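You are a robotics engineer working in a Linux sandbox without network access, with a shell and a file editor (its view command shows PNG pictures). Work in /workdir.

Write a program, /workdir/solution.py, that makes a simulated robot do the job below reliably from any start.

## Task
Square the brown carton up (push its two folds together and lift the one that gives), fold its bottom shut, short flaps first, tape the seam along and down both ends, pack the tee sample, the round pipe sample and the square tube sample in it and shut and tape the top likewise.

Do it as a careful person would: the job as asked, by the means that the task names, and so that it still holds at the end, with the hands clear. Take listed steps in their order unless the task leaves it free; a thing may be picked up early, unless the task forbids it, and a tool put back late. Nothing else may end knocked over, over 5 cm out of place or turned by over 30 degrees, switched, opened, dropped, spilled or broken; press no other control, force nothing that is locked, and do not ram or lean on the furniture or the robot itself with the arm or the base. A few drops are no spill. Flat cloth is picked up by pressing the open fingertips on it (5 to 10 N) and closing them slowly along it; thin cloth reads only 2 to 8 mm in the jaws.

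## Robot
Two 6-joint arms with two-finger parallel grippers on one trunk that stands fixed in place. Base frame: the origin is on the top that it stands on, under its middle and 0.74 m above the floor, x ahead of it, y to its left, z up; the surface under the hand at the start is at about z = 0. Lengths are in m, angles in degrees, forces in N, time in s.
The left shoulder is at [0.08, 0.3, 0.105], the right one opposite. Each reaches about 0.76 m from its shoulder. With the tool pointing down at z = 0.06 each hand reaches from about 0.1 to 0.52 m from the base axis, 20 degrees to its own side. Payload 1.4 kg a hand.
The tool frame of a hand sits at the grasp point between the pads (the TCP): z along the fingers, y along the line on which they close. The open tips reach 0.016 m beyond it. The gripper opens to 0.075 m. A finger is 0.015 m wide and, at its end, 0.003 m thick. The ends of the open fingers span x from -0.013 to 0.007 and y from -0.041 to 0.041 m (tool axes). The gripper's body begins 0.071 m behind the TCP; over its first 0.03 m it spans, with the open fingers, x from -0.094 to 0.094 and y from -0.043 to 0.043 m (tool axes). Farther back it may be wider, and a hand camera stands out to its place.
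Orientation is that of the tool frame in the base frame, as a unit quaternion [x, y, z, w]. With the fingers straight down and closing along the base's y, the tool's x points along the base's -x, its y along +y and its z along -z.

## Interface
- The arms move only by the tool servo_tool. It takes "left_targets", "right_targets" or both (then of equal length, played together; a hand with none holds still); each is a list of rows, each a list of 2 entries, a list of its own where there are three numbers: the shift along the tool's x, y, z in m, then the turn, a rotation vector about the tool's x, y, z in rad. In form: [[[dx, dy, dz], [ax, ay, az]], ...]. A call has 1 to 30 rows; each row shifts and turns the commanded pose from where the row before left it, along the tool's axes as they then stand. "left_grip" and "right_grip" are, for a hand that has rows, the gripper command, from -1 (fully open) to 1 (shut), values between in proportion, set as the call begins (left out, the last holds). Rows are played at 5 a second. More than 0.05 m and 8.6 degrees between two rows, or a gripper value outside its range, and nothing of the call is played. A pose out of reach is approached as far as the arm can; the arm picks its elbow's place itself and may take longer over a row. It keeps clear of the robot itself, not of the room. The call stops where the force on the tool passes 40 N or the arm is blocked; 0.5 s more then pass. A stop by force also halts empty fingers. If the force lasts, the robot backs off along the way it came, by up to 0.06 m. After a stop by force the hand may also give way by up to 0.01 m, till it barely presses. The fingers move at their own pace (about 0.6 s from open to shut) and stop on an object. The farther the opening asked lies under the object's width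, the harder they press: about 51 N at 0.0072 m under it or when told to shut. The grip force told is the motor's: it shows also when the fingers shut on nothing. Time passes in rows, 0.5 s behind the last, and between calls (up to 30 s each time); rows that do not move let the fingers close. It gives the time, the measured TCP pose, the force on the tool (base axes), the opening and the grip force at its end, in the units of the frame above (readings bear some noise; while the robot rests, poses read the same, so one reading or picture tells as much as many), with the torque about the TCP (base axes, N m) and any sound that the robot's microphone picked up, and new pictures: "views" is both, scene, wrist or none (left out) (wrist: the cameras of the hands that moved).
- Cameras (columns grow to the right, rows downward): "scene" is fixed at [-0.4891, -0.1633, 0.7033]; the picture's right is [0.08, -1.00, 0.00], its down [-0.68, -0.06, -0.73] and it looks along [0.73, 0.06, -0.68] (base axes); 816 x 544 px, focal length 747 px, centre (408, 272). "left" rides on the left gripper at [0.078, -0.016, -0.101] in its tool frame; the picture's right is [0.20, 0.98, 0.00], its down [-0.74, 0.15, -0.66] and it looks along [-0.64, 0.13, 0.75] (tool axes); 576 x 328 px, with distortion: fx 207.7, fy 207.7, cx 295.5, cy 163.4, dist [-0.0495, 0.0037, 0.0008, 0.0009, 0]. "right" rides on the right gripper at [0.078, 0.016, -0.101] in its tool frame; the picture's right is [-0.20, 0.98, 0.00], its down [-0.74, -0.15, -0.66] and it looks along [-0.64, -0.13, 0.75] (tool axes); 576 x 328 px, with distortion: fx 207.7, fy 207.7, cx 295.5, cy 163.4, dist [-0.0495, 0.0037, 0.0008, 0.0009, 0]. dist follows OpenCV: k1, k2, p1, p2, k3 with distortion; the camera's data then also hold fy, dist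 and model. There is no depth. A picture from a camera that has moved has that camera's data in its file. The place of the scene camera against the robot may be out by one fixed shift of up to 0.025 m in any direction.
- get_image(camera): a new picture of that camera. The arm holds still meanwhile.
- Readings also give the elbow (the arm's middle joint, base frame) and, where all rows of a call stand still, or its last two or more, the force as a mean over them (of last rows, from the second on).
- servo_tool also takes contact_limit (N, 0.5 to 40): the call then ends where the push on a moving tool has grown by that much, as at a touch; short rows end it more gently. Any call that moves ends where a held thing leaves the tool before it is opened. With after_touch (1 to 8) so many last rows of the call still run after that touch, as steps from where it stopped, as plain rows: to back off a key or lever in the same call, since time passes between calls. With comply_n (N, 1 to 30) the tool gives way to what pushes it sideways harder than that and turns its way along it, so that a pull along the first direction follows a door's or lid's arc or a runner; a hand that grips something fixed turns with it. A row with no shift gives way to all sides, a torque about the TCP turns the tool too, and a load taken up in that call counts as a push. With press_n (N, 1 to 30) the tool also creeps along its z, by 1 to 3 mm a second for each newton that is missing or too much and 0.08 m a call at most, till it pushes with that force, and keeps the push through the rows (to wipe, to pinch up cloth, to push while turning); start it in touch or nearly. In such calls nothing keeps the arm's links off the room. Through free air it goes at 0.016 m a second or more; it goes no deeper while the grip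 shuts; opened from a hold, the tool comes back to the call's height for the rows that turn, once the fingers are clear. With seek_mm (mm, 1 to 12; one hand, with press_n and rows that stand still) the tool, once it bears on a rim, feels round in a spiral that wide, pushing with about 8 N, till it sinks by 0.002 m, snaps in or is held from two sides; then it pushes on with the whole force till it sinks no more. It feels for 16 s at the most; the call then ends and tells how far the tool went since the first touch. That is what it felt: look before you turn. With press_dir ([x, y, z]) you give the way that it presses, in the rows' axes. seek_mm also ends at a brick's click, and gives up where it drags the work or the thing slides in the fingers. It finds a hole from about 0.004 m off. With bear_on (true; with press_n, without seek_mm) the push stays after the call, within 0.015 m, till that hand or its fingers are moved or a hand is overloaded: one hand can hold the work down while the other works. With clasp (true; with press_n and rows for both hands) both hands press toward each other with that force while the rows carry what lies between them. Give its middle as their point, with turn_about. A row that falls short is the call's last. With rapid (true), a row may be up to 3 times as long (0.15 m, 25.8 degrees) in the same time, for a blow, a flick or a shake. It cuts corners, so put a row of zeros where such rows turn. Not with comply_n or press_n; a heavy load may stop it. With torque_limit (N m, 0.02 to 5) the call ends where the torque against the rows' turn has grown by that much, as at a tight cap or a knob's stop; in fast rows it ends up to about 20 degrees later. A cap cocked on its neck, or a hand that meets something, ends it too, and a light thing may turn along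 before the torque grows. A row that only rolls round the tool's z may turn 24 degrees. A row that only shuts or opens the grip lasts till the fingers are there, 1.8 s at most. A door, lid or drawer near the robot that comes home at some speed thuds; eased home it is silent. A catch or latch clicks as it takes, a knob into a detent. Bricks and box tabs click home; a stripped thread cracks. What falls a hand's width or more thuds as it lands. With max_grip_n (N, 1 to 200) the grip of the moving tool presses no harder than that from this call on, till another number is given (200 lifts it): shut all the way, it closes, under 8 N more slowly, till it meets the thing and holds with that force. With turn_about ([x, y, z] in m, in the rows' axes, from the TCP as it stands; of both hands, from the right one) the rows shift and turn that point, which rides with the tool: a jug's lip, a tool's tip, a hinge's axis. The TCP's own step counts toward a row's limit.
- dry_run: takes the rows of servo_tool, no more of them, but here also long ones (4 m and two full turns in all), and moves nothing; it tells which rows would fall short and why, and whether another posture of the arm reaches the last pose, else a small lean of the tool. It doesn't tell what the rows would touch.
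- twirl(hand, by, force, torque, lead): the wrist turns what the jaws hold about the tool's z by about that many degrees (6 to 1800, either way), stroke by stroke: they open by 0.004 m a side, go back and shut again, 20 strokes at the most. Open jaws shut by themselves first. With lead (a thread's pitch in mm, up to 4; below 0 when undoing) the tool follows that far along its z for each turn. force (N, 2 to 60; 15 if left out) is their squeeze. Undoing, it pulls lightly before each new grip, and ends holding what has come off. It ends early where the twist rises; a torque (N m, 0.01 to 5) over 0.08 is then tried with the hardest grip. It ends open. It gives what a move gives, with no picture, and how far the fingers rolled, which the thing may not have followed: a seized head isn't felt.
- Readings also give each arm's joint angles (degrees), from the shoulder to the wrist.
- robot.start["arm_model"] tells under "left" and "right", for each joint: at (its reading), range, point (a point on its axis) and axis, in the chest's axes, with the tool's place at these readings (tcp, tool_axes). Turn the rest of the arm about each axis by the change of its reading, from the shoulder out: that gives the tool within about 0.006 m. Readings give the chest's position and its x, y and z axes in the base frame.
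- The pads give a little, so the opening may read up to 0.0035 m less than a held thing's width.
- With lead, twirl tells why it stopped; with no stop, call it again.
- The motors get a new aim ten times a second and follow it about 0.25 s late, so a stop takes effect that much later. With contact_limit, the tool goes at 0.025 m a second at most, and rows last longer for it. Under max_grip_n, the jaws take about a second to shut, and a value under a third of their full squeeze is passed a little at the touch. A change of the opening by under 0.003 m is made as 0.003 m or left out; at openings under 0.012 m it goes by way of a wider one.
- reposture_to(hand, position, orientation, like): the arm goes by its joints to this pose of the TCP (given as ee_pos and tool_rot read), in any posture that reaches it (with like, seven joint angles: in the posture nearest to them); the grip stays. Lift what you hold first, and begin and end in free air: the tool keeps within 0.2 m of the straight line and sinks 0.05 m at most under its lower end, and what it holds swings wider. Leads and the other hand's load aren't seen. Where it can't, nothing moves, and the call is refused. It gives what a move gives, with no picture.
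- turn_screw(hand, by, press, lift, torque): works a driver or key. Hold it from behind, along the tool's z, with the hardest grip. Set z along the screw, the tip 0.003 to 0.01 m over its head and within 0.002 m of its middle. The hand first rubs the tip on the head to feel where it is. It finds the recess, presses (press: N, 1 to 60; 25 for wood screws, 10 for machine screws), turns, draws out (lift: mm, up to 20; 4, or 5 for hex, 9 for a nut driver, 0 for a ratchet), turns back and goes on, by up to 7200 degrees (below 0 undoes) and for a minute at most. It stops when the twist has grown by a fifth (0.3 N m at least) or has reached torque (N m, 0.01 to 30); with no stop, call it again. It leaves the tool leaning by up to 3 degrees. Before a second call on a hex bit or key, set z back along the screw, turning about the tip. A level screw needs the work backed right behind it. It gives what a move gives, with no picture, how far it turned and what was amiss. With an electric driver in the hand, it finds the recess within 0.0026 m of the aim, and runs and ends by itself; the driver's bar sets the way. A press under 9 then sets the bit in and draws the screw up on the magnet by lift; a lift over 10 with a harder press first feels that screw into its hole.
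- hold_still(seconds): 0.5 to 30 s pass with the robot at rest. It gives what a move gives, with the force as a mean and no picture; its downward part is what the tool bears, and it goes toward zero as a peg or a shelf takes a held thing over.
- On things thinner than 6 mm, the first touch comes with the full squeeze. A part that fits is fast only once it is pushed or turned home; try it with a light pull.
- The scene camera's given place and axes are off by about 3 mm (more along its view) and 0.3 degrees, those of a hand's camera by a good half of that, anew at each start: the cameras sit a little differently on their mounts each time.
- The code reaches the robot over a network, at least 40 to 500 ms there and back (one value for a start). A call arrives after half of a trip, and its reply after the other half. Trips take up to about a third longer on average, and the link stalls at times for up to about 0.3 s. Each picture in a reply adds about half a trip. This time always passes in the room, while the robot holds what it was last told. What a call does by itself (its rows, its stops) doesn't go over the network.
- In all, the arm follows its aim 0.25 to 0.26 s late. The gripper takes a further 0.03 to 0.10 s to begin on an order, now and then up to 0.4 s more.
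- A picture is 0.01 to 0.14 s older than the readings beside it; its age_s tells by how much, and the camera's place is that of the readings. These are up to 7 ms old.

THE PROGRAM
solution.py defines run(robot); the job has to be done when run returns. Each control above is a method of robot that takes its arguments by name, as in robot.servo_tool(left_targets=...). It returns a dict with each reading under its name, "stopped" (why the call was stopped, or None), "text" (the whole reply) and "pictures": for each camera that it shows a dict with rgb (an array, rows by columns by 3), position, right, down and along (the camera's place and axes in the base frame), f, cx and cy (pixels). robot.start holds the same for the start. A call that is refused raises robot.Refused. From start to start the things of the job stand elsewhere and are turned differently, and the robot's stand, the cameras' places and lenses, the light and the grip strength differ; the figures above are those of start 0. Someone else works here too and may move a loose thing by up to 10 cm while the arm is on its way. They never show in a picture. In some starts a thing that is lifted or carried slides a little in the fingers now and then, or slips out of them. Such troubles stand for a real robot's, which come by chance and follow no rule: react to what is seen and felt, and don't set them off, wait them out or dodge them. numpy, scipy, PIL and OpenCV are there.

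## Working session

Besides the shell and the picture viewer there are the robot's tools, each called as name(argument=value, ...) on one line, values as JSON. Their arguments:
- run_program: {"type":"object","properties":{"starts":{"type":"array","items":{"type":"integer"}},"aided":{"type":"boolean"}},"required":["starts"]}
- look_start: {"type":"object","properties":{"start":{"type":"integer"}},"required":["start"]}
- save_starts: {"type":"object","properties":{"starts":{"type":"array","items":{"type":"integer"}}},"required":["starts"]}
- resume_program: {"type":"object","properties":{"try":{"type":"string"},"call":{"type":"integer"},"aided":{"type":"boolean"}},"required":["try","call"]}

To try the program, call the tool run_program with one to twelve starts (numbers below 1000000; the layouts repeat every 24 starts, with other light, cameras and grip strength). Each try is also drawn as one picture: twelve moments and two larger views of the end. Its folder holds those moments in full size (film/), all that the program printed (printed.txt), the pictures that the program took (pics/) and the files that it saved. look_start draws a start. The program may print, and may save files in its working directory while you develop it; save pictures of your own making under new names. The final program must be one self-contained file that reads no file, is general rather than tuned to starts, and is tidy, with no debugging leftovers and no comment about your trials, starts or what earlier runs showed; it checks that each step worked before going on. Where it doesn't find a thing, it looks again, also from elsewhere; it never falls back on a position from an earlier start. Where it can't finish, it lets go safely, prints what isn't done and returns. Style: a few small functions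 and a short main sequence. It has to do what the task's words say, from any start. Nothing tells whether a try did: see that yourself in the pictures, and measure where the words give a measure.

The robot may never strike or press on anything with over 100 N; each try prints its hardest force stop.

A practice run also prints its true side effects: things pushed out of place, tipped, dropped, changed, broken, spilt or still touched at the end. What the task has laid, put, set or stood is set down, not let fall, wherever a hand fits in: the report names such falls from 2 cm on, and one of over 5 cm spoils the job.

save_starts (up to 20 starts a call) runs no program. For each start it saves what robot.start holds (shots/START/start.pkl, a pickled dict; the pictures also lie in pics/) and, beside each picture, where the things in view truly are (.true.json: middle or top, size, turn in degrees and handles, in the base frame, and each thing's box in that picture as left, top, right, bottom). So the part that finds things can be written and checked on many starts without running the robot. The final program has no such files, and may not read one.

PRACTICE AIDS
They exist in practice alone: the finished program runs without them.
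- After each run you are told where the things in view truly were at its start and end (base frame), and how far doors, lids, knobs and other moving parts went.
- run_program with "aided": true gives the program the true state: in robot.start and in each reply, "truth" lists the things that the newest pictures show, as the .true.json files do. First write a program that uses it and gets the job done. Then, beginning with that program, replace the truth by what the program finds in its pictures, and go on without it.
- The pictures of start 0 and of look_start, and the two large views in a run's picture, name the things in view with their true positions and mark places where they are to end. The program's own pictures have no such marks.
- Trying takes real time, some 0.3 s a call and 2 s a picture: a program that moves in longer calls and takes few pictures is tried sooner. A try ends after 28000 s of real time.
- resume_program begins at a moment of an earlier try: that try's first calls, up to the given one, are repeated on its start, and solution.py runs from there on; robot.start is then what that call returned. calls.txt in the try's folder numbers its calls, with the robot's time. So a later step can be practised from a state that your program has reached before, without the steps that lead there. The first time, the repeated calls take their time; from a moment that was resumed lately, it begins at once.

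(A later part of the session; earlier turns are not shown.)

```bash
cd /workdir; for s in 12 0 1; do echo "=== $s"; grep -v '^ *$' runs/085_start$s/printed.txt | cut -c1-220; done
```

```text
=== 12
#0 find leaflet 3v 0.63 (468,19,-44)  err (2,2)(-1)
#9 find carton 6v 0.89 (191,-140,-73,3,0,0,-1,-1)  err (3,1)(0,1)
#9 find leaflet 6v 0.62 (466,18,-43)  err (0,1)(0)
#19 find carton 5v 0.94 (187,-141,-73,2,0,1,0,-1)  err (0,0)(0,0)
#19 find tape gun 11v 0.86 (469,-480,51)  err (-2,0)(1)
#19 find leaflet 8v 0.72 (466,17,-43)  err (0,0)(0)
#ID (685,-460,0) [('squ', 0.82, '(683,-456,71)')]
#ID (765,-295,0) [('squ', 0.82, '(683,-456,71)'), ('tee', 0.8, '(766,-298,-85)')]
#ID (765,-550,0) [('squ', 0.82, '(683,-456,71)'), ('tee', 0.8, '(766,-298,-85)')]
#ID (755,-125,0) [('squ', 0.82, '(683,-456,71)'), ('tee', 0.8, '(766,-298,-85)'), ('rou', 0.78, '(748,-123,6)')]
== s0 @29 t70 W2.0 C(211,-213,6)(-72,0,0)
#leaflet left (453,120,-48,136,15) 0.02
#35 find leaflet 3v 0.50 (466,18,-43)  err (0,1)(0)
#44 edge |l p(292,126,123) e(-3,-3,2) a(-1,2,0) F(5,-1,2) g3 W2.0 C(211,-212,6)(-72,0,0)
#45 slid |l p(293,245,121) e(-1,0,0) a(-1,2,1) F(-1,-6,-2) g3 W2.0 C(211,-212,6)(-72,0,0)
   dry every row is in reach
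#51 NOT FOUND leaflet 3v
#54 NOT FOUND leaflet 5v
#59 NOT FOUND leaflet 7v
#62 NOT FOUND leaflet 9v
#65 NOT FOUND leaflet 11v
#68 find leaflet 13v 0.46 (450,116,-47)  err (1,1)(0)
== leaflet @68 t135 W2.0 C(211,-212,6)(-72,0,0)
#74 find tape gun 3v 0.81 (472,-480,50)  err (1,0)(0)
#grasp tape gun (0,0,84,5) 0.006
#83 grip |r p(443,-539,25) e(-2,1,2) a(0,1,0) F(-4,4,-1) g22 W2.0 C(211,-212,6)(-72,0,0)
#rake square tube sample (0,18,5) 0.013
   >>#85 ['stopped in row 28 (right hand): the arm was blocked; the commanded pose is now the measured one']
TROUBLE #86 a move was stopped: stopped in row 28 (right hand): the arm was blocked; the commanded pose is now the measured one ['make_room:2045', 'draw_near:1968', 'rake:1943', 'approach:1151', 'bring:1125', 'travel:757
#spot tape gun (462,-468,46) 0.012
#99 set |r p(431,-526,23) e(0,0,1) a(0,0,0) F(5,-2,3) g22 W2.0 C(211,-213,6)(-72,0,0)
#105 find carton 3v 0.86 (187,-142,-72,3,0,1,-1,-1)  err (0,-1)(0,1)
== leaflet @105 t203 W2.0 C(211,-213,6)(-72,0,0)
#109 find tape gun 3v 0.83 (463,-473,42)  err (-1,0)(0)
#grasp tape gun (0,0,81,1) 0.006
#118 grip |r p(428,-527,24) e(-1,1,1) a(0,0,1) F(2,0,4) g22 W2.0 C(211,-213,6)(-72,0,0)
#rake square tube sample (0,18,5) 0.013
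   >>#120 ['stopped in row 30 (right hand): the arm was blocked; the commanded pose is now the measured one']
TROUBLE #121 a move was stopped: stopped in row 30 (right hand): the arm was blocked; the commanded pose is now the measured one ['make_room:2045', 'draw_near:1968', 'rake:1943', 'approach:1151', 'bring:1125', 'travel:75
#spot tape gun (449,-468,42) 0.012
#134 set |r p(416,-524,24) e(0,0,1) a(0,0,0) F(-1,2,2) g22 W2.0 C(211,-213,6)(-72,0,0)
#140 find carton 3v 0.85 (188,-142,-72,2,0,1,-1,-1)  err (0,0)(0,0)
== leaflet @140 t259 W2.0 C(211,-213,6)(-72,0,0)
#144 find tape gun 3v 0.82 (455,-474,36)  err (-1,-1)(0)
#grasp tape gun (0,0,80,-2) 0.006
#150 grip |r p(415,-525,22) e(-1,0,-1) a(0,0,0) F(-1,2,3) g22 W2.0 C(211,-213,6)(-72,0,0)
#rake square tube sample (0,18,5) 0.013
   >>#152 ['stopped in row 30 (right hand): the arm was blocked; the commanded pose is now the measured one']
TROUBLE #153 a move was stopped: stopped in row 30 (right hand): the arm was blocked; the commanded pose is now the measured one ['make_room:2045', 'draw_near:1968', 'rake:1943', 'approach:1151', 'bring:1125', 'travel:75
ENOUGH
== end @153 t286 W2.0 C(210,-213,8)(-72,-1,0)
=== 0
#0 find leaflet 3v 0.49 (420,35,-44)  err (16,-5)(0)
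#9 find carton 6v 0.96 (106,-145,-45,3,0,0,-1,0)  err (4,0)(0,1)
#9 find leaflet 6v 0.55 (406,42,-44)  err (2,2)(0)
#19 find carton 5v 0.92 (103,-146,-45,4,0,0,-1,0)  err (1,-1)(0,2)
#19 find tape gun 11v 0.80 (402,-412,51)  err (1,-2)(1)
#19 find leaflet 8v 0.71 (406,40,-44)  err (2,0)(0)
#ID (600,-165,0) [('rou', 0.73, '(585,-169,-8)')]
#ID (710,-485,0) [('rou', 0.73, '(585,-169,-8)')]
#ID (695,-205,0) [('rou', 0.73, '(585,-169,-8)'), ('tee', 0.84, '(696,-202,32)')]
#ID (780,-380,0) [('rou', 0.73, '(585,-169,-8)'), ('tee', 0.84, '(696,-202,32)'), ('squ', 0.71, '(757,-380,39)')]
== s0 @29 t77 W2.0 C(156,-198,6)(-45,0,0)
== leaflet @29 t77 W2.0 C(156,-198,6)(-45,0,0)
#34 find tape gun 3v 0.85 (402,-411,50)  err (1,-1)(0)
#grasp tape gun (0,0,80,0) 0.012
#41 grip |r p(375,-471,23) e(0,-1,0) a(0,0,1) F(1,1,4) g22 W2.0 C(156,-198,6)(-45,0,0)
#rake square tube sample (0,18,5) 0.024
#47 NOT FOUND square tube sample 3v
#50 NOT FOUND square tube sample 3v
#50 NOT FOUND square tube sample 3v
#50 NOT FOUND square tube sample 3v
#50 NOT FOUND square tube sample 3v
#50 NOT FOUND square tube sample 3v
#50 NOT FOUND square tube sample 3v
TROUBLE #50 the square tube sample is not to be seen ['make_room:2045', 'draw_near:1968', 'rake:1943', 'approach:1154']
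#spot tape gun (402,-411,50) 0.025
#64 set |r p(375,-472,24) e(0,0,1) a(0,0,0) F(7,-4,3) g22 W2.0 C(156,-198,6)(-45,0,0)
#70 find carton 3v 0.77 (104,-147,-45,2,0,0,-1,-1)  err (1,-2)(0,0)
== leaflet @70 t149 W2.0 C(156,-198,6)(-45,0,0)
#75 find tape gun 3v 0.81 (407,-415,45)  err (1,-1)(0)
#grasp tape gun (0,0,80,0) 0.012
#82 grip |r p(376,-471,22) e(0,1,-1) a(0,0,1) F(0,1,3) g22 W2.0 C(156,-198,6)(-45,0,0)
#rake square tube sample (0,18,5) 0.024
#87 find square tube sample 3v 0.75 (741,-368,38)  err (-4,4)(-14)
#rake square tube sample (0,18,5) 0.029
#91 find square tube sample 3v 0.68 (740,-366,31)  err (-5,6)(-21)
#rake square tube sample (0,18,5) 0.032
#95 find square tube sample 3v 0.71 (739,-364,28)  err (-6,8)(-24)
#hold 0.36 (-1,-1,-1,1,-1,4)
   >>#102 ['stopped in row 1 (right hand): the arm was blocked; the commanded pose is now the measured one']
TROUBLE #103 a move was stopped: stopped in row 1 (right hand): the arm was blocked; the commanded pose is now the measured one ['make_room:2045', 'draw_near:1968', 'rake:1949', 'settle:651', 'play:2225']
#spot tape gun (407,-415,45) 0.023
#118 set |r p(378,-474,23) e(0,0,2) a(0,0,0) F(0,-2,-1) g22 W2.0 C(156,-198,6)(-45,0,0)
#124 find carton 3v 0.82 (104,-147,-45,2,0,0,-1,0)  err (1,-2)(0,0)
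== leaflet @124 t226 W2.0 C(156,-198,6)(-45,0,0)
#129 find tape gun 3v 0.83 (408,-419,44)  err (2,0)(0)
#grasp tape gun (0,0,80,0) 0.012
#137 grip |r p(374,-476,23) e(-2,0,0) a(0,0,-1) F(3,0,2) g22 W2.0 C(156,-198,6)(-45,0,0)
#spot tape gun (381,-556,29) 0.012
#149 set |r p(334,-605,24) e(0,0,2) a(0,0,0) F(0,0,1) g22 W2.0 C(156,-198,6)(-45,0,0)
#154 find tape gun 3v 0.78 (382,-562,25)  err (0,-2)(0)
== s1 @154 t264 W2.0 C(156,-198,6)(-45,0,0)
#161 find carton 3v 0.91 (103,-145,-45,2,0,0,-1,-2)  err (0,0)(0,0)
   dry every row is in reach
#182 find carton 3v 0.77 (245,-172,-59,3,0,0,-1,-1)  err (0,-1)(0,1)
#187 find carton 3v 0.89 (245,-172,-59,2,0,1,0,0)  err (0,-1)(0,0)
#234 find carton 3v 0.77 (243,-167,-61,41,0,1,1,0) g0 err (0,0)(0,0)
#240 find carton 3v 0.78 (243,-166,-61,40,0,1,2,0)  err (0,1)(0,-1)
#269 find carton 3v 0.80 (241,-160,-61,93,0,1,1,0) g0 err (1,-1)(0,0)
== s2 @269 t440 W92.6 T1/0/0/0 C(238,-156,79)(-62,0,0)
#pins {'left': ('(6,32,-21)', 0.006), 'right': ('(144,29,42)', 0.02)}
#276 find carton 3v 0.74 (215,-128,-57,62,0,0,1,0)  err (1,-2)(0,1)
#pins {'left': ('(-6,32,-27)', 0.007), 'right': ('(143,29,42)', 0.02)}
#282 find carton 3v 0.72 (215,-127,-57,61,0,0,1,0)  err (1,-1)(0,0)
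   dry left hand would fall short: row 2 (row 2: the arm would meet the robot's body; short by 0.007 m and 0.0 degrees; no clear posture reaches the last pose from here; it does with the tool turned by [-9.0
   >>#293 ["left hand out of reach, approached as far as the arm can: row 2 (row 2: the arm would meet the robot's body; short by 0.004 m and 0.0 degrees)"]
TROUBLE #295 a move was stopped: None ['turn_bottom_up:1533', 'slide:1473', 'clasp:1451', 'moves:623', 'play:2225']
ENOUGH
== end @295 t470 W68.5 T1/0/0/0 C(231,-152,74)(-57,0,0)
=== 1
#0 find leaflet 3v 0.62 (483,-62,-54)  err (-16,-20)(0)
#9 find carton 6v 0.95 (100,-169,-46,2,0,0,-1,-1)  err (4,3)(0,0)
#9 find leaflet 6v 0.66 (498,-38,-54)  err (-1,4)(0)
#19 find carton 5v 0.92 (99,-174,-46,2,0,0,-1,-1)  err (3,-2)(0,0)
#19 find tape gun 11v 0.70 (470,-550,51)  err (-1,1)(1)
#19 find leaflet 8v 0.69 (498,-42,-55)  err (-1,0)(-1)
#ID (475,-305,0) [('tee', 0.88, '(489,-307,-54)')]
#ID (755,-610,0) [('tee', 0.88, '(489,-307,-54)')]
#ID (370,-145,0) [('tee', 0.88, '(489,-307,-54)'), ('rou', 0.74, '(358,-144,22)')]
#ID (770,-465,0) [('tee', 0.88, '(489,-307,-54)'), ('rou', 0.74, '(358,-144,22)')]
#ID (580,-915,0) [('tee', 0.88, '(489,-307,-54)'), ('rou', 0.74, '(358,-144,22)')]
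#ID (625,-510,0) [('tee', 0.88, '(489,-307,-54)'), ('rou', 0.74, '(358,-144,22)')]
#ID (150,-570,0) [('tee', 0.88, '(489,-307,-54)'), ('rou', 0.74, '(358,-144,22)')]
#ID (215,-680,0) [('tee', 0.88, '(489,-307,-54)'), ('rou', 0.74, '(358,-144,22)')]
#ID (800,-670,0) [('tee', 0.88, '(489,-307,-54)'), ('rou', 0.74, '(358,-144,22)'), ('squ', 0.6, '(838,-672,46)')]
== s0 @41 t111 W2.0 C(148,-225,6)(-46,0,0)
== leaflet @41 t111 W2.0 C(148,-225,6)(-46,0,0)
#47 find tape gun 3v 0.72 (471,-551,50)  err (0,0)(0)
#grasp tape gun (0,0,95,28) -0.008
#56 grip |r p(447,-606,28) e(1,3,5) a(0,0,1) F(1,-2,5) g22 W2.0 C(148,-225,6)(-45,0,0)
#rake square tube sample (-19,40,14) -0.046
TROUBLE #58 the right hand cannot reach there ['make_room:2045', 'draw_near:1968', 'rake:1943', 'approach:1151', 'bring:1130']
! reach right (-46,58,14,107,-5,117) -19.5 4 5
#spot tape gun (457,-536,39) 0.012
#70 set |r p(414,-593,28) e(-1,0,2) a(0,0,0) F(-2,5,-2) g22 W2.0 C(148,-225,6)(-46,0,0)
#76 find carton 3v 0.81 (97,-172,-45,2,0,0,-1,-1)  err (1,-1)(0,0)
== leaflet @76 t163 W2.0 C(148,-225,6)(-46,0,0)
#80 find tape gun 3v 0.73 (454,-542,34)  err (0,0)(0)
#grasp tape gun (0,0,88,4) 0.006
#89 grip |r p(412,-589,26) e(0,1,3) a(0,0,0) F(-3,1,3) g22 W2.0 C(148,-225,6)(-46,0,0)
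#rake square tube sample (-19,40,10) -0.08
TROUBLE #91 the right hand cannot reach there ['make_room:2045', 'draw_near:1968', 'rake:1943', 'approach:1151', 'bring:1130']
! reach right (-44,44,39,97,2,112) -9.5 4 5
#spot tape gun (444,-535,31) 0.012
#103 set |r p(398,-585,27) e(0,0,1) a(0,0,0) F(3,-1,2) g22 W2.0 C(148,-225,6)(-46,0,0)
#109 find carton 3v 0.82 (96,-172,-45,2,0,0,-2,-2)  err (0,-1)(0,0)
== leaflet @109 t204 W2.0 C(148,-225,6)(-46,0,0)
#113 find tape gun 3v 0.79 (446,-537,26)  err (1,2)(0)
#grasp tape gun (0,0,85,-4) 0.006
#122 grip |r p(398,-579,26) e(0,1,3) a(0,0,0) F(-6,5,-1) g22 W2.0 C(148,-225,6)(-46,0,0)
#rake square tube sample (-19,40,9) -0.099
TROUBLE #124 the right hand cannot reach there ['make_room:2045', 'draw_near:1968', 'rake:1943', 'approach:1151', 'bring:1130']
ENOUGH
== end @124 t225 W2.0 C(148,-225,6)(-46,0,0)
```

```bash
cd /workdir && cat src/d_things.py src/f_handle.py
```

```text
# ---------------------------------------------------------------- the things

LONG, SHORT, FLAP, WALL = .11, .075, .075, .004     # half sides within the carton, a flap's length, the card
LYING, BOTTOM_UP, UPRIGHT = 0, .127, .053           # the height of the middle of the walls
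SHUT = V(94, 90, 94, 90)
HINGE = V(.0465, .0505, .0465, .0505)               # from the middle of the walls to the hinge of each flap


class Grasp:
    """Jaws that open so far and shut to this width, in the frame S on a thing.

    The hand may vary its place along S, its head, its pitch and its roll by the span."""

    def __init__(self, S, pitch, span, width, opening, aside=0):
        self.S, self.usual, self.span = S, (0, 0, pitch, 0), span
        self.width, self.opening, self.aside = width, opening, aside

    def pose(self, along, head, pitch, roll):
        return self.S @ T(V(along, 0, 0), pointing(head, pitch, roll)) @ T(Y * self.aside)


class Thing:
    """Something on the bench at x (place, turn and what else may vary), with shapes, their poses and colour probes.

    A probe is a set of points with a score each for bench, card, orange, red, green and plain."""
    spread, span, parts = V(.02, .02, 8), V(.13, .13, 30), T()[None]
    home = None                                     # where it was before the robot moved it

    def __init__(self, *x):
        self.x = V(*x)

    @property
    def pose(self):
        return flat(*self.x[:3])

    def poses(self, x):
        return np.broadcast_to(flat(*x) @ self.parts, (len(self.shapes), 4, 4))

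    def solids(self, x):
        return [solid(M, s.normals, s.offsets) for s, M in zip(self.shapes, self.poses(x))]


class Leaflet(Thing):
    name, parts = 'leaflet', T([(0, -.0965, 0), (0, 0, 0)], rx(V(-26.8, 0)))
    shapes = [block((-.21, 0, 0), (.21, .001, .297), PLAIN, .02),
              block((-.21, -.096, 0), (.21, .096, .001), PLAIN, .02)]
    probes = [(xf(parts[0], grid(np.linspace(-.2, .2, 9), [0], np.linspace(.008, .285, 7))), (-2, .5, .5, 0, -1, .5)),
              (xf(parts[0], grid([-.15, -.05, .05, .15], [0], [.05, .07, .17, .19])), (-1, .8, .8, 0, -1, -.4)),
              (xf(parts[0], grid(np.linspace(-.2, .2, 9), [0], [.008])), (-1, -.5, -1, -1, -1, .4)),
              (grid(np.linspace(-.24, .24, 11), [-.112], [0]), (.7, .3, 0, 0, 0, -.7)),
              (grid([-.235, .235], [-.1, -.08], [0]), (.5, .2, 0, 0, 0, -.5))]

    def solids(self, x):
        return [solid(flat(*x), [X, -X, Z, (0, -.893, .451), (0, .977, .214), -Y], [.21, .21, .266, .087, .094, .097])]


class Gun(Thing):
    name = 'tape gun'
    shapes = [drum(.038, .01, .053, .005, .053, ORANGE), drum(.038, .01, .037, .005, .055, RED),
              block((-.153, -.028, .015), (-.028, -.006, .043), RED, .008)]
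    probes = [(grid(np.linspace(-.145, -.04, 8), [-.017], [.035]), (-.5, -.5, 0, 1, -.5, -.3)),
              (grid([.02, .056], [-.008, .028], [.055]), (-.3, -.3, 0, .6, -.3, -.2)),
              (rz(np.arange(0, 360, 45))[:, :, 0] * .045 + (.038, .01, .052), (-.4, 0, .6, 0, -.4, -.2))]

    balls = np.array([(.141, -.05, .029, .028), (.093, -.021, .029, .03), (.038, .01, .029, .058)]
                     + [(x, -.017, .029, .022) for x in (-.04, -.075, -.11, -.14)])
    weight, span = 4.5, V(.13, .13, 60)

    def solids(self, x):
        return [box(flat(*x), (-.154, -.03, 0), (0, 0, .045)), box(flat(*x), (-.02, -.063, 0), (.154, .063, .058))]

    def grasps(self, upright):
        return [Grasp(T((-.062, -.018, .023), rz(175)), 80, (.008, 1, 15, 28), .022, .06)]


class Carton(Thing):
    """x goes on with the angle of its walls and those of its upper flaps. It lies as long as its height is 0."""
    name, height, lower = 'carton', LYING, np.zeros(4)
    spread = V(.02, .02, 8, 6, 2, 2, 2, 2)
    shapes = ([block((0, -w, -h), (WALL, w, h), CARD) for w, h in zip((SHORT, LONG) * 2, HINGE)]
              + [block((-WALL / 2, WALL - w, 0), (WALL / 2, w - WALL, FLAP), CARD) for w in (SHORT, LONG) * 4])

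    def but(self, pose=None, angle=None, upper=None, **others):
        """A guess at the carton after a change."""
        guess = copy(self)
        guess.x = np.r_[self.x[:3] if pose is None else (*pose[:2, 3], yaw_of(pose)),
                        self.x[3] if angle is None else angle, self.x[4:] if upper is None else upper]
        vars(guess).update(others)
        return guess

    def poses(self, x):
        """Poses of the walls (facing +x, +y, -x, -y), their upper flaps and their lower flaps."""
        side = rz(-x[3])[:, 0] * SHORT
        middle = T(Z * self.height) if self.height else T(ry(-x[3])[:, 0] * SHORT + Z * WALL, rx(-90))
        walls = flat(*x[:3]) @ middle @ T([X * LONG, -side, -X * LONG, side], rz(V(90 - x[3], 90, 270 - x[3], 270)))
        return np.concatenate([walls] + [walls @ T(axes=rx(a)) @ T(V(WALL / 2, 0, HINGE), ry(-bent))
                                         for a, bent in ((0, x[4:]), (180, self.lower))])

    @property
    def probes(self):
        P = marks(self.shapes, self.poses(np.r_[0, 0, 0, self.x[3:]]))
        middle, half = (P.max(0) + P.min(0)) / 2, (P.max(0) - P.min(0)) / 2
        rim = grid(*[np.linspace(-1, 1, 7)] * 2, [0])
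        return [(middle + (P[::len(P) // 70] - middle) * .9, (-1.5, 1, 1, 0, -.5, -.5)),
                (rim[abs(rim).max(1) == 1] * (half + .012) + middle * (1, 1, 0), (.3, -.3, 0, 0, 0, 0))]


class Sample(Thing):
    """A grey piece of metal; half is half its size, and width is what the jaws hold of it."""
    spread, span, weight = V(.015, .015, 15), V(.13, .13, 90), 1

    @property
    def probes(self):
        ring = grid(*[np.linspace(-1, 1, 5)] * 2, [0])
        P = marks(self.shapes, self.poses(np.zeros(3)))
        return [(P[::3] * .8 + Z * .003, (-1, -1, -1, -1, -1, 1)),
                (ring[abs(ring).max(1) == 1] * (self.half + .007), (.5, 0, 0, 0, 0, -.5))]

    @property
    def balls(self):
        return V(V(-1, 0, 1) * (self.half[0] - self.half[1]), 0, self.half[2], self.half[1] + .004)

    def solids(self, x):
        return [box(flat(*x), self.half * (-1, -1, 0), self.half * (1, 1, 2))]

    def grasps(self, upright):
        z, span = (self.half[2] * 2 - .003, (.001, 1, 7, 3)) if upright else (self.half[2] + .007, (.018, 28, 55, 12))
        return [Grasp(T(Z * z, rz(head)), 90, span, self.width, self.width + .04) for head in (0, 180)]


class Tee(Sample):
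    name, half, width = 'tee sample', V(.04, .024, .018), .005
    shapes = [block((-.04, -.024, 0), (.04, .024, .005), PLAIN, .006),
              block((-.04, -.0025, 0), (.04, .0025, .036), PLAIN, .006)]


class Pipe(Sample):
    name, half = 'round pipe sample', V(.024, .024, .019)
    shapes = [drum(0, 0, .024, 0, .038, PLAIN)]

    def grasps(self, upright):
        """Upright, it is taken by its wall."""
        z, *way = (.036, (.0001, 90, 7, 3), .006, .024, .022) if upright else (.026, (.0001, 90, 55, 12), .048, .075)
        return [Grasp(T(Z * z, rz(head - self.x[2])), 90, *way) for head in (0, 180)]


class Tube(Sample):
    name, half, width = 'square tube sample', V(.045, .015, .015), .03
    shapes = [block((-.045, -.015, 0), (.045, .015, .03), PLAIN, .006)]


class Held(Thing):
    """A thing in a hand that is at a known pose; x is by how much it has slipped and turned there."""
    spread = V(.004, .004, .004, 2.5, 6, 2.5)

    def __init__(self, hand, thing, hold):
        super().__init__(*np.zeros(6))
        self.hand, self.shapes, self.hold = hand, thing.shapes, hold

    def slipped(self, x):
        return T(x[:3], rot(rad(x[3:]))) @ self.hold

    def poses(self, x):
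        return np.broadcast_to(self.hand @ self.slipped(x), (len(self.shapes), 4, 4))


def locate(b, thing, views, x, slack):
    """Fits the thing's numbers and the robot's misreadings together; gives the share of outline met first."""
    n, strain = len(x), np.zeros(len(DOUBT))
    for h, pushes in b.push.items():
        strain[SLOT[h]:][:9] = sum(norm(force) for force, _ in pushes) / 15
    doubt = b.doubt + np.diag(DOUBT * strain) ** 2
    for view in views:
        view.screens = [] if isinstance(thing, (Carton, Leaflet)) else b.solids.get('carton', [])
    x, spread, share = refine(views, thing.shapes, lambda x: (thing.poses(x[:n]), [v.camera(x[n:]) for v in views]),
                              np.r_[x, b.fix], block_diag(np.diag(thing.spread ** 2), doubt), slack)
    return share, x[:n], x[n:], spread[n:, n:]


def seek(b, thing, views, span, slack):
    """The best fit for the thing within the span around where it was last."""
    fit = locate(b, thing, views, thing.x, slack)
    if fit[0] > .7:
        return fit
    b.align(views)
    span, step, probes = V(*span), np.minimum(V(*span) / 4, (.025, .025, 12)), thing.probes
    x = optimise(lambda *x: suit(views, probes, flat(*x)), thing.x[:3], span, step, int(np.prod(1 + 2 * span / step)))
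    return max(fit, locate(b, thing, views, np.r_[x, thing.x[3:]], slack), key=lambda fit: fit[0])


def note(b, thing):
    b.solids[thing.name] = thing.solids(thing.x)


def find(b, guesses, views, span=None, slack=.02, least=.3):
    """Gives that guess at a thing which the views bear out best, and notes where it is. None if they show none."""
    fits = [(seek(b, guess, views, span or guess.span, slack), guess) for guess in guesses]
    (share, x, fix, doubt), thing = max(fits, key=lambda fit: fit[0][0])
    if share < least:
        return None
    thing.x, thing.share = x, share
    note(b, thing)
    if share > .7 and not any(b.push.values()):
        b.correct(fix, doubt)
    return thing


# ---------------------------------------------------------------- handling things

REST = {L: V(-75, -35, 95, 60, 0, 0), R: V(-45, -35, 95, 60, 0, 0)}


def withdraw(b, h):
    b.travel(h, fk(h, REST[h]))


def bring(b, goals, gaps=()):
    """Takes the hands to their goals one after the other, the second first out of the way if need be."""
    for i, (h, goal) in enumerate(goals.items()):
        idle = not i and not b.push[OTHER[h]]
        gap = dict(gaps).get(h)
        if idle and b.room(h, ik(h, goal)[0], list(b.solids), tips=.03) < min(.015, b.fit(h, [goal], ['arm'], None)):
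            withdraw(b, OTHER[h])
        try:
            b.travel(h, goal, gap)
        except Blocked:
            if not idle:
                raise
            withdraw(b, OTHER[h])
            b.travel(h, goal, gap)


def see(b, *guesses, least=.6):
    """Finds a thing anew and gives the guess that fits. Where the cameras don't show it, they look from elsewhere."""
    thing, views = guesses[0], b.look()
    middle = xf(thing.pose, Z * (.1 if thing.name == 'carton' else .02))
    for h, slant, roll in ((R, .6, 0), (L, .7, 0), (R, 1, 70), (L, 1, -70), (R, .3, -70), (None, 0, 0)):
        found = find(b, guesses, views, least=least if h else .4)
        if found:
            return found
        if h and not b.push[h] and norm(middle - BASE[h]) < .85:
            with suppress(Blocked):
                views += glance(b, h, middle, slant, .3, roll) + b.look('scene')
    raise Trouble(f'the {thing.name} is not to be seen')


def approach(b, thing, plan, gaps=()):
    """Brings the hands to the poses of plan(), and does so anew if the thing has been moved meanwhile."""
    for _ in range(4):
        before = thing.pose
        bring(b, plan(), gaps)
        in_view = find(b, [thing], b.look(), least=.5)
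        if not in_view:
            see(b, thing, least=.5)
        moved, turned = dist(thing.pose, before)
        if moved < .012 and (wrap(turned, 180) ** 2 < 36 or isinstance(thing, Pipe)):
            return None if in_view else bring(b, plan(), gaps)
    raise Trouble(f'the {thing.name} does not stay put')


def clearance(b, P, skip=()):
    """How far the points of a thing stay from the robot's stand and from other things."""
    return np.min([g.min(-1) for g in off_stand(P, .012).values()] + [outside(P, 0, b.obstacles(skip))], 0)


def backed(M, by=.03):
    """The tool pose from which to go to M."""
    return shift(M, (Z - M[..., :3, 2]) * by)


def unladen(b, **solids):
    """The robot as it would be with empty hands, and with these obstacles changed."""
    other = copy(b)
    other.load, other.solids = dict.fromkeys(BASE, NOTHING), {**b.solids, **solids}
    return other


def grasp_room(b, thing, M, opening, skip=()):
    return b.fit(R, [M, backed(M)], (thing.name, 'arm', *skip), opening)


def best_grasp(b, thing, upright=False, skip=()):
    """How much room the right hand has to take the thing, by which grasp, and how that is varied."""
    def best(grasp):
        def room(*x):
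            return grasp_room(b, thing, thing.pose @ grasp.pose(*x), grasp.opening, skip)

        x = choose(room, grasp.usual, grasp.span, .006 if thing is b.gun else .012)
        return min(room(*x), .012) - .0001 * norm(x - grasp.usual) / 5, grasp, x

    return max(map(best, thing.grasps(upright)), key=lambda choice: choice[0])


def pick(b, thing, upright=False):
    """Takes the thing with the right hand."""
    def plan():
        choice[:] = _, grasp, x = best_grasp(b, thing, upright)
        return {R: backed(thing.pose @ grasp.pose(*x))}

    choice = []
    approach(b, thing, plan, {R: thing.grasps(upright)[0].opening})
    above, (room, grasp, x) = plan()[R], choice
    print('#grasp', thing.name, I(x * V(1000, 1, 1, 1)), round(float(room), 3))
    if room < -.008:
        raise Blocked(f'no room to take the {thing.name}')
    if dist(above, b.goal[R])[1] > 20:
        bring(b, {R: above})
    M = backed(above, -.03)
    b.move(R, lerp(M, above, .6))
    b.settle(R)
    b.move(R, M, .01)
    b.settle(R)
    b.grip(R, 1)
    b.say('grip', R)
    if abs(b.gap(R) + .001 - grasp.width) > .004:
        raise Trouble(f'the {thing.name} was missed')
    if thing.home is None:
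        thing.home = thing.x.copy()
    b.held = thing, inv(grasp.pose(*x * (1, 0, 1, 0)))
    b.load[R] = np.c_[xf(b.held[1], thing.balls[:, :3]), thing.balls[:, 3]]
    b.push[R] = [weight(b)]
    del b.solids[thing.name]
    b.move(R, above, .012)


def weight(b):
    thing, hold = b.held
    return Z * thing.weight, xf(hold, thing.balls[:4, :3].mean(0) * .6)


def lower(b, M):
    """Lowers what the right hand holds till it stands, with the hand at about M."""
    b.move(R, shift(M, Z * .02), .02)
    b.settle(R)
    b.move(R, shift(M, Z * .008), .006)
    b.relax(R)
    b.move(R, shift(b.touch(R, M), Z * -.001))
    b.say('set', R)


def release(b, wider):
    """Opens the right hand by so much, and notes where the thing from it is."""
    thing, hold = b.held
    pose = b.pose(R) @ hold
    thing.x = V(*pose[:2, 3], yaw_of(pose))
    b.held, b.load[R] = None, NOTHING
    note(b, thing)
    b.grip(R, jaws(min(b.gap(R) + wider, .075)))


def put(b, pose):
    """Sets what the right hand holds down on the bench."""
    M = pose @ inv(b.held[1])
    bring(b, {R: shift(M, Z * .06)})
    lower(b, M)
    release(b, .035)
    b.move(R, backed(b.goal[R]), .015)


def free_spot(b, usual, span, zone=(), need=lambda pose: 1):
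    """A pose on the open bench and outside the zone where the right hand can set what it holds, and the room there."""
    def room(x, y, yaw):
        pose = flat(x, y, yaw)
        P, r = xf(pose, thing.balls[:, :3]), thing.balls[:, 3]
        inland = (b.bench[1] - P[..., :4, :] @ b.bench[0].T).min((-1, -2)) - .045
        return np.minimum(need(pose), np.min([inland, outside(P, r, b.obstacles()) - .01, outside(P, r, zone) + .015,
                                              grasp_room(bare, thing, pose @ inv(hold), .06)], 0))

    (thing, hold), bare = b.held, unladen(b)
    x = choose(room, usual, span, .012)
    print('#spot', thing.name, I(x * MM), round(float(room(*x)), 3))
    return flat(*x), room(*x)


def within(thing, zone):
    return outside(xf(thing.pose, thing.balls[:, :3]), thing.balls[:, 3], zone) < -.012


def set_aside(b, thing, zone):
    """Moves the thing out of the zone, if it lies there."""
    if within(thing, zone):
        pick(b, thing)
        place = b.pose(R) @ b.held[1]
        put(b, free_spot(b, (*place[:2, 3], yaw_of(place)), (.35, .35, 90), zone)[0])
        see(b, thing, least=.5)
```

```bash
cd /workdir && grep -v '^ *$' runs/085_start10/printed.txt | cut -c1-200 | awk 'NR<=150' ; wc -l runs/085_start10/printed.txt; ls -la --time-style=full-iso runs/085_start*/log.pkl
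```

```text
#0 find leaflet 3v 0.57 (479,-235,-94)  
#9 find carton 6v 0.95 (207,-12,-107,2,0,1,-1,0)  err (2,-3)(0,0)
#9 find leaflet 6v 0.51 (476,-239,-94)  err (3,-2)(0)
#19 find carton 5v 0.93 (205,-16,-107,3,0,1,1,0)  err (0,-7)(0,1)
#19 find tape gun 11v 0.73 (141,-529,5)  err (-3,-6)(0)
#19 find leaflet 8v 0.60 (471,-244,-93)  err (-2,-7)(1)
#ID (305,-680,0) [('squ', 0.76, '(305,-678,-78)')]
#ID (305,-215,0) [('squ', 0.76, '(305,-678,-78)'), ('rou', 0.72, '(307,-208,-10)')]
#ID (455,-565,0) [('squ', 0.76, '(305,-678,-78)'), ('rou', 0.72, '(307,-208,-10)'), ('tee', 0.77, '(459,-573,-50)')]
== s0 @27 t90 W2.0 C(183,-81,6)(-107,0,0)
#leaflet left (459,56,-64,117,17) 0.008
#32 NOT FOUND leaflet 3v
#35 NOT FOUND leaflet 3v
#38 NOT FOUND leaflet 5v
#42 NOT FOUND leaflet 7v
#45 NOT FOUND leaflet 9v
#48 NOT FOUND leaflet 11v
#51 find leaflet 13v 0.49 (472,-244,-94)  err (-1,-7)(0)
#leaflet left (459,56,-64,117,17) 0.008
#62 edge |l p(440,-40,105) e(-1,1,1) a(0,1,0) F(1,0,3) g3 W2.0 C(183,-81,6)(-107,0,0)
#63 slid |l p(331,214,104) e(-1,-3,0) a(-2,3,0) F(-2,-6,-2) g3 W2.0 C(172,-78,6)(-98,0,0)
#68 NOT FOUND leaflet 3v
#71 NOT FOUND leaflet 5v
#75 find leaflet 7v 0.48 (452,53,-64)  err (1,-4)(0)
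== leaflet @75 t186 W2.0 C(172,-78,6)(-98,0,0)
#80 find round pipe sample 3v 0.81 (306,-209,-5)  err (-1,-7)(10)
#grasp round pipe sample (0,0,90,0) 0.012
#89 grip |r p(307,-210,25) e(1,-1,-1) a(0,0,0) F(-2,1,4) g47 W2.0 C(172,-78,6)(-98,0,0)
#spot round pipe sample (444,-468,49) 0.012
#102 set |r p(443,-469,25) e(-1,0,2) a(0,0,0) F(-4,2,-2) g47 W2.0 C(172,-78,6)(-98,0,0)
#107 find round pipe sample 3v 0.74 (442,-468,48)  err (-3,-7)(8)
== s1 @107 t226 W2.0 C(172,-78,6)(-98,0,0)
#113 find carton 3v 0.92 (180,-8,-98,2,0,0,0,0)  err (-2,-5)(0,0)
#118 find carton 3v 0.91 (181,-8,-98,2,0,0,0,0)  err (-1,-4)(0,0)
   dry every row is in reach
#137 find carton 3v 0.94 (239,-174,-66,2,0,1,0,0)  err (-2,-5)(0,0)
#142 find carton 3v 0.94 (239,-175,-66,2,0,1,-1,-1)  err (-2,-5)(0,0)
#161 find carton 3v 0.94 (254,-178,-59,1,0,1,-1,0)  err (-3,-4)(0,-1)
#166 find carton 3v 0.91 (254,-178,-59,2,0,1,-1,0)  err (-3,-4)(0,0)
#210 find carton 3v 0.85 (256,-176,-63,42,0,1,0,0) g2 err (-3,-4)(0,-1)
#216 find carton 3v 0.89 (256,-176,-63,42,1,1,0,0)  err (-2,-4)(0,-1)
#246 find carton 3v 0.90 (256,-171,-63,92,0,1,0,0) g0 err (-2,-4)(0,-1)
== s2 @246 t430 W92.7 T1/-0/0/0 C(257,-164,79)(-63,0,0)
#pins {'left': ('(2,24,-34)', 0.018), 'right': ('(142,29,41)', 0.019)}
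#252 find carton 3v 0.88 (257,-171,-63,93,0,0,0,-1)  err (-1,-5)(0,0)
#258 pin |l p(198,-55,54) e(0,-2,3) a(-1,0,0) F(-6,7,2) g0 |r p(306,-284,65) e(0,1,0) a(0,0,0) F(4,-7,0) g0 W89.9 T1/-0/0/0 C(258,-167,79)(-63,0,0)
#259 pin |l p(263,-87,63) e(1,-4,12) a(-2,-1,-1) F(-7,8,1) g0 |r p(299,-338,64) e(0,-2,-2) a(0,0,0) F(4,-8,-1) g0 W75.6 T1/-0/0/0 C(278,-218,77)(-75,0,0)
#260 pin |l p(330,-128,65) e(1,-4,14) a(-2,-2,0) F(-7,8,2) g0 |r p(288,-375,63) e(-2,1,-2) a(0,1,0) F(2,-8,0) g0 W71.3 T1/-0/0/0 C(302,-256,76)(-92,-1,0)
#265 find carton 3v 0.91 (302,-238,-92,73,0,0,1,0)  err (-1,-5)(0,1)
#pins {'left': ('(10,23,-39)', 0.021), 'right': ('(143,39,48)', 0.014)}
#270 find carton 3v 0.89 (301,-236,-92,72,-1,0,1,0)  err (-2,-3)(0,0)
#276 pin |l p(303,-125,63) e(0,-3,15) a(-1,-1,0) F(-3,7,1) g0 |r p(289,-373,64) e(-1,3,-1) a(1,1,0) F(2,-8,0) g0 W75.6 T1/-0/0/0 C(302,-253,77)(-92,0,0)
#277 pin |l p(321,-143,72) e(0,-4,23) a(-3,-2,-1) F(-7,8,2) g0 |r p(287,-388,64) e(-2,3,-1) a(1,1,0) F(3,-7,0) g0 W76.1 T1/-0/0/0 C(304,-268,77)(-94,0,0)
#278 pin |l p(337,-161,73) e(-1,-5,24) a(-3,-2,-1) F(-8,8,1) g0 |r p(286,-402,64) e(-1,3,-1) a(1,1,0) F(2,-6,0) g0 W76.2 T1/-0/0/0 C(311,-284,77)(-98,0,0)
#283 find carton 3v 0.89 (312,-271,-98,77,-1,0,1,0)  err (-1,-4)(0,1)
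#pins {'left': ('(9,23,-38)', 0.021), 'right': ('(141,37,44)', 0.015)}
#288 find carton 3v 0.91 (311,-271,-98,76,-2,0,1,0)  err (-2,-3)(0,0)
#294 pin |l p(323,-157,64) e(-2,-3,14) a(-1,-1,-1) F(-3,7,0) g0 |r p(285,-402,67) e(-1,3,1) a(1,0,0) F(1,-7,0) g0 W76.2 T1/-0/0/0 C(311,-284,77)(-98,0,0)
#295 pin |l p(331,-150,65) e(1,-5,15) a(-2,-1,-1) F(4,-2,-1) g0 |r p(287,-394,67) e(-1,2,1) a(1,0,0) F(0,-10,0) g0 W78.1 T1/-0/0/0 C(312,-276,77)(-98,0,0)
#296 pin |l p(335,-140,60) e(1,-4,10) a(-2,-1,0) F(5,-4,-2) g0 |r p(290,-386,67) e(0,1,1) a(1,0,-1) F(0,-10,0) g0 W80.1 T2/-0/0/0 C(314,-266,78)(-97,0,0)
#301 find carton 3v 0.90 (314,-258,-97,81,-2,0,2,0)  err (-1,-4)(0,1)
#309 find carton 3v 0.87 (314,-257,-97,80,-2,0,1,0)  err (-1,-4)(0,0)
#322 nip |l p(209,-239,154) e(0,-1,0) a(0,0,0) F(-1,0,4) g3 W80.3 B0/-0/0/1 T2/?/0/0 C(314,-266,78)(-97,0,0)
#324 lean |l p(215,-174,148) e(-1,-3,-1) a(0,-1,0) F(-1,-6,1) g3 W105.5 B0/-0/0/1 T2/?/0/0 C(317,-233,76)(-97,0,0)
#325 back |l p(210,-207,158) e(-2,1,2) a(0,-1,0) F(0,9,1) g3 W92.9 B0/-0/0/1 T2/?/0/0 C(316,-249,80)(-97,0,0)
#329 over |l p(345,-123,242) e(0,-1,-1) a(0,0,0) F(4,-8,2) g3 W88.5 B0/-0/0/-1 T1/?/1/0 C(299,-188,130)(-51,1,-89)
#330 down |l p(346,-124,237) e(0,-2,6) a(0,0,0) F(3,-6,8) g3 W87.1 T1/?/1/0 C(299,-189,127)(-51,0,-90)
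#335 find carton 3v 0.85 (299,-193,-51,93,-1,0,1,1) g0 err (0,-4)(0,0)
== s3 @335 t565 W87.1 T1/?/1/0 C(299,-189,127)(-51,0,-90)
#way right (30,64,9) 0.015
#stop left (0,12,0) 0.032
#341 find carton 3v 0.85 (300,-194,-51,93,0,1,0,1)  err (1,-5)(0,0)
#way right (29,63,10) 0.014
#stop left (0,12,0) 0.032
#361 held |r p(337,-243,163) e(2,-4,1) a(-1,-1,0) F(2,2,5) g0 |l p(220,-91,161) e(3,2,-2) a(1,0,1) F(-1,3,0) g60 W89.6 B0/118/0/0 T1/-0/1/0 C(299,-190,126)(-51,0,-90)
#366 find carton 3v 0.85 (300,-195,-51,90,69,1,0,1) g0 err (1,-5)(0,0)
#way left (-1,59,-1) 0.014
#stop right (121,30,23) 0.004
#372 find carton 3v 0.76 (300,-195,-51,89,69,0,0,1)  err (1,-5)(0,-1)
#way left (0,59,0) 0.014
#stop right (120,28,21) 0.003
#391 held |l p(258,-138,167) e(-3,7,-4) a(1,1,0) F(-1,1,-1) g0 |r p(366,-297,167) e(-2,1,1) a(0,0,0) F(2,-2,-1) g0 W87.4 B110/70/-0/0 T1/0/0/1 C(280,-172,126)(-48,0,-90)
#396 find carton 3v 0.87 (281,-176,-48,93,70,0,61,0) g0 err (1,-6)(0,0)
#pins {'left': ('(-1,21,8)', 0.021), 'right': ('(129,30,-172)', 0.014)}
#401 find carton 3v 0.82 (279,-175,-48,93,70,0,61,1)  err (-1,-4)(0,0)
#405 pin |l p(193,-80,117) e(1,0,2) a(-1,0,0) F(-4,9,-1) g0 |r p(354,-274,112) e(-1,0,-1) a(-1,0,0) F(5,-8,-2) g0 W87.4 B61/70/-0/0 T1/0/0/0 C(280,-171,127)(-48,0,-90)
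#406 pin |l p(208,-91,116) e(0,0,2) a(0,0,0) F(-5,9,-1) g0 |r p(367,-287,119) e(-1,0,5) a(-1,-2,0) F(-2,4,-1) g0 W87.3 B61/70/-0/0 T1/0/0/0 C(289,-186,130)(-45,-2,-90)
#407 pin |l p(226,-103,117) e(1,0,2) a(-1,0,0) F(-6,9,0) g0 |r p(382,-301,119) e(0,0,6) a(-1,-2,0) F(-3,4,-1) g0 W87.3 B61/70/-0/0 T1/0/0/0 C(304,-200,130)(-46,-2,-90)
#412 find carton 3v 0.76 (305,-206,-46,92,70,1,61,0)  err (0,-5)(0,0)
#way right (94,71,67) 0.002
#stop left (0,-10,0) 0.003
#418 find carton 3v 0.75 (306,-204,-45,93,70,1,61,0)  err (2,-4)(1,0)
#way right (95,71,69) 0.002
#stop left (0,-10,0) 0.003
#439 held |r p(243,-151,138) e(-2,-1,-2) a(0,0,0) F(3,-3,2) g0 |l p(214,-112,156) e(0,-1,-1) a(0,0,0) F(-1,2,4) g60 W87.5 B157/70/-0/0 T1/0/0/0 C(304,-201,127)(-46,0,-90)
#445 find carton 3v 0.71 (306,-205,-45,93,70,0,94,-1) g0 err (1,-3)(1,0)
#way right (34,67,8) 0.009
#453 find carton 3v 0.82 (306,-205,-45,93,71,0,94,0)  err (1,-4)(0,1)
#way right (34,67,9) 0.009
#473 down |l p(225,-118,184) e(-5,11,-12) a(3,1,0) F(-2,-2,18) g0 W87.4 B95/72/-0/0 T1/0/0/1 C(305,-201,126)(-46,0,-90)
#490 held |r p(360,-264,134) e(-2,1,-4) a(1,1,1) F(-5,3,2) g0 |l p(226,-117,183) e(-5,12,-13) a(3,2,0) F(-1,-2,18) g0 W87.5 B95/157/-0/0 T1/0/0/1 C(305,-202,126)(-46,0,-90)
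#497 find carton 3v 0.80 (306,-206,-46,93,96,0,94,0) g0 err (1,-4)(0,0)
#way left (0,40,0) 0.02
#stop right (79,39,67) 0.015
#504 find carton 3v 0.84 (307,-206,-46,92,96,-1,94,0)  err (2,-5)(0,0)
#way left (0,40,0) 0.02
#stop right (80,40,69) 0.015
#531 held |l p(285,-177,171) e(5,2,-18) a(2,0,1) F(3,-7,2) g40 |r p(217,-247,170) e(-1,0,-2) a(0,0,0) F(-2,-1,0) g0 W87.4 B98/95/-0/28 T1/0/1/1 C(307,-189,127)(-48,0,-90)
#536 find carton 3v 0.88 (309,-193,-48,93,96,29,94,-1) g1 err (2,-5)(0,0)
#way right (95,73,86) -0.004
#stop left (0,-11,0) -0.002
! reach right (-28,-46,100,77,-18,24) -0.5 5 18
#542 find carton 3v 0.86 (308,-193,-48,92,75,28,75,0)  err (1,-4)(0,-1)
#way right (88,74,81) -0.003
#stop left (0,-11,0) -0.005
#562 held |r p(251,-135,139) e(1,1,-1) a(0,-1,0) F(4,-1,3) g0 |l p(221,-97,156) e(1,-1,0) a(0,0,0) F(-1,1,-2) g60 W87.5 B155/95/-0/28 T1/0/1/1 C(307,-189,127)(-48,0,-90)
#568 find carton 3v 0.84 (307,-194,-48,92,75,28,94,0) g0 err (0,-4)(0,-1)
#way right (16,70,27) -0.005
#576 find carton 3v 0.79 (309,-194,-47,92,76,28,94,0)  err (2,-4)(0,-1)
#way right (21,70,29) -0.005
#595 down |l p(229,-102,183) e(-7,13,-13) a(4,2,-1) F(-2,-2,19) g0 W87.5 B95/95/-0/28 T1/0/1/1 C(307,-190,126)(-48,0,-90)
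#611 held |r p(364,-252,138) e(0,3,-1) a(1,0,0) F(-3,4,4) g0 |l p(228,-101,182) e(-8,14,-14) a(4,2,-1) F(-1,-2,18) g0 W87.5 B95/156/-0/28 T1/0/1/1 C(307,-190,126)(-47,0,-90)
#618 find carton 3v 0.84 (309,-195,-48,92,96,29,94,0) g0 err (2,-5)(0,-1)
#way left (0,40,0) 0.02
#stop right (82,35,62) 0.015
! reach right (-26,-48,104,78,-16,34) -0.4 12 20
#625 find carton 3v 0.76 (310,-194,-48,92,96,27,94,0)  err (3,-5)(0,0)
#way left (0,40,0) 0.02
#stop right (83,36,65) 0.015
#644 held |l p(287,-165,193) e(3,1,4) a(-1,-1,1) F(2,-5,8) g40 |r p(217,-231,169) e(-2,1,-3) a(0,1,0) F(0,-3,1) g0 W89.4 B95/95/-0/91 T1/0/2/1 C(304,-188,126)(-47,0,-90)
#649 find carton 3v 0.78 (307,-193,-47,91,96,47,94,0) g0 err (3,-5)(0,0)
#way right (75,37,25) 0.015
#655 find carton 3v 0.83 (308,-192,-47,91,96,48,94,-1)  err (3,-4)(0,0)
#way right (76,37,25) 0.015
#666 down |l p(298,-135,188) e(-1,-1,-8) a(0,1,0) F(0,-3,18) g0 W89.3 B95/96/-0/91 T1/0/1/1 C(306,-187,126)(-47,0,-90)
#688 held |r p(294,-221,190) e(3,-1,1) a(0,-1,-1) F(0,-2,6) g0 |l p(302,-131,188) e(3,2,-8) a(0,1,1) F(1,-2,18) g0 W89.3 B95/97/91/91 T1/0/-3/6 C(311,-183,126)(-47,0,-90)
#694 find carton 3v 0.89 (309,-188,-47,93,96,53,94,52) g0 err (2,-5)(0,1)
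== s4 @694 t1192 W88.2 B95/95/53/54 T1/0/0/1 C(306,-183,127)(-47,0,-90)
#pins {'left': ('(0,20,0)', 0.024), 'right': ('(126,28,178)', 0.012)}
#699 find carton 3v 0.86 (308,-188,-47,92,96,53,94,53)  err (1,-5)(0,0)
#705 pin |l p(220,-94,114) e(2,2,0) a(1,0,0) F(-6,9,-1) g0 |r p(384,-285,113) e(-1,0,0) a(0,0,0) F(7,-8,-1) g0 W88.1 B95/95/53/54 T1/0/0/1 C(306,-183,127)(-46,0,-90)
#706 pin |l p(234,-99,113) e(3,3,-1) a(0,0,0) F(-6,10,0) g0 |r p(386,-301,113) e(-2,0,0) a(0,0,0) F(7,-7,-1) g0 W87.4 B95/95/53/54 T1/0/0/1 C(311,-196,127)(-48,0,-90)
#707 pin |l p(248,-105,115) e(2,3,1) a(0,0,0) F(-6,9,0) g0 |r p(389,-315,112) e(-3,1,0) a(0,1,0) F(5,-6,-2) g0 W87.4 B95/95/53/53 T1/0/0/1 C(318,-207,127)(-50,0,-90)
#712 find carton 3v 0.89 (320,-212,-51,93,96,53,94,53)  err (2,-5)(0,0)
#717 find tape gun 3v 0.64 (140,-529,4)  err (-4,-6)(-1)
#grasp tape gun (0,0,80,0) 0.012
#726 grip |r p(79,-553,24) e(-1,-2,1) a(0,0,1) F(1,5,-1) g22 W87.4 B95/95/53/53 T1/?/0/1 C(318,-207,127)(-50,0,-90)
#734 find carton 3v 0.82 (322,-210,-50,93,96,53,94,54)  err (4,-3)(1,1)
#hold 0.41 (1,0,-1,2,-2,2)
#740 (0,0,0,0,0) ro (-151,-1,-60) F (-7,1,-4) Y4 lean1 d(8,3,-3) C(5,1)-1
859 runs/085_start10/printed.txt
-rw-r--r-- 1 agent agent  31359973 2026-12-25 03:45:04.332260818 +0000 runs/085_start0/log.pkl
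-rw-r--r-- 1 agent agent  12912209 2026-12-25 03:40:18.692248770 +0000 runs/085_start1/log.pkl
-rw-r--r-- 1 agent agent 189420213 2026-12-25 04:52:32.724431572 +0000 runs/085_start10/log.pkl
-rw-r--r-- 1 agent agent  19847613 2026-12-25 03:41:48.948252577 +0000 runs/085_start12/log.pkl
```

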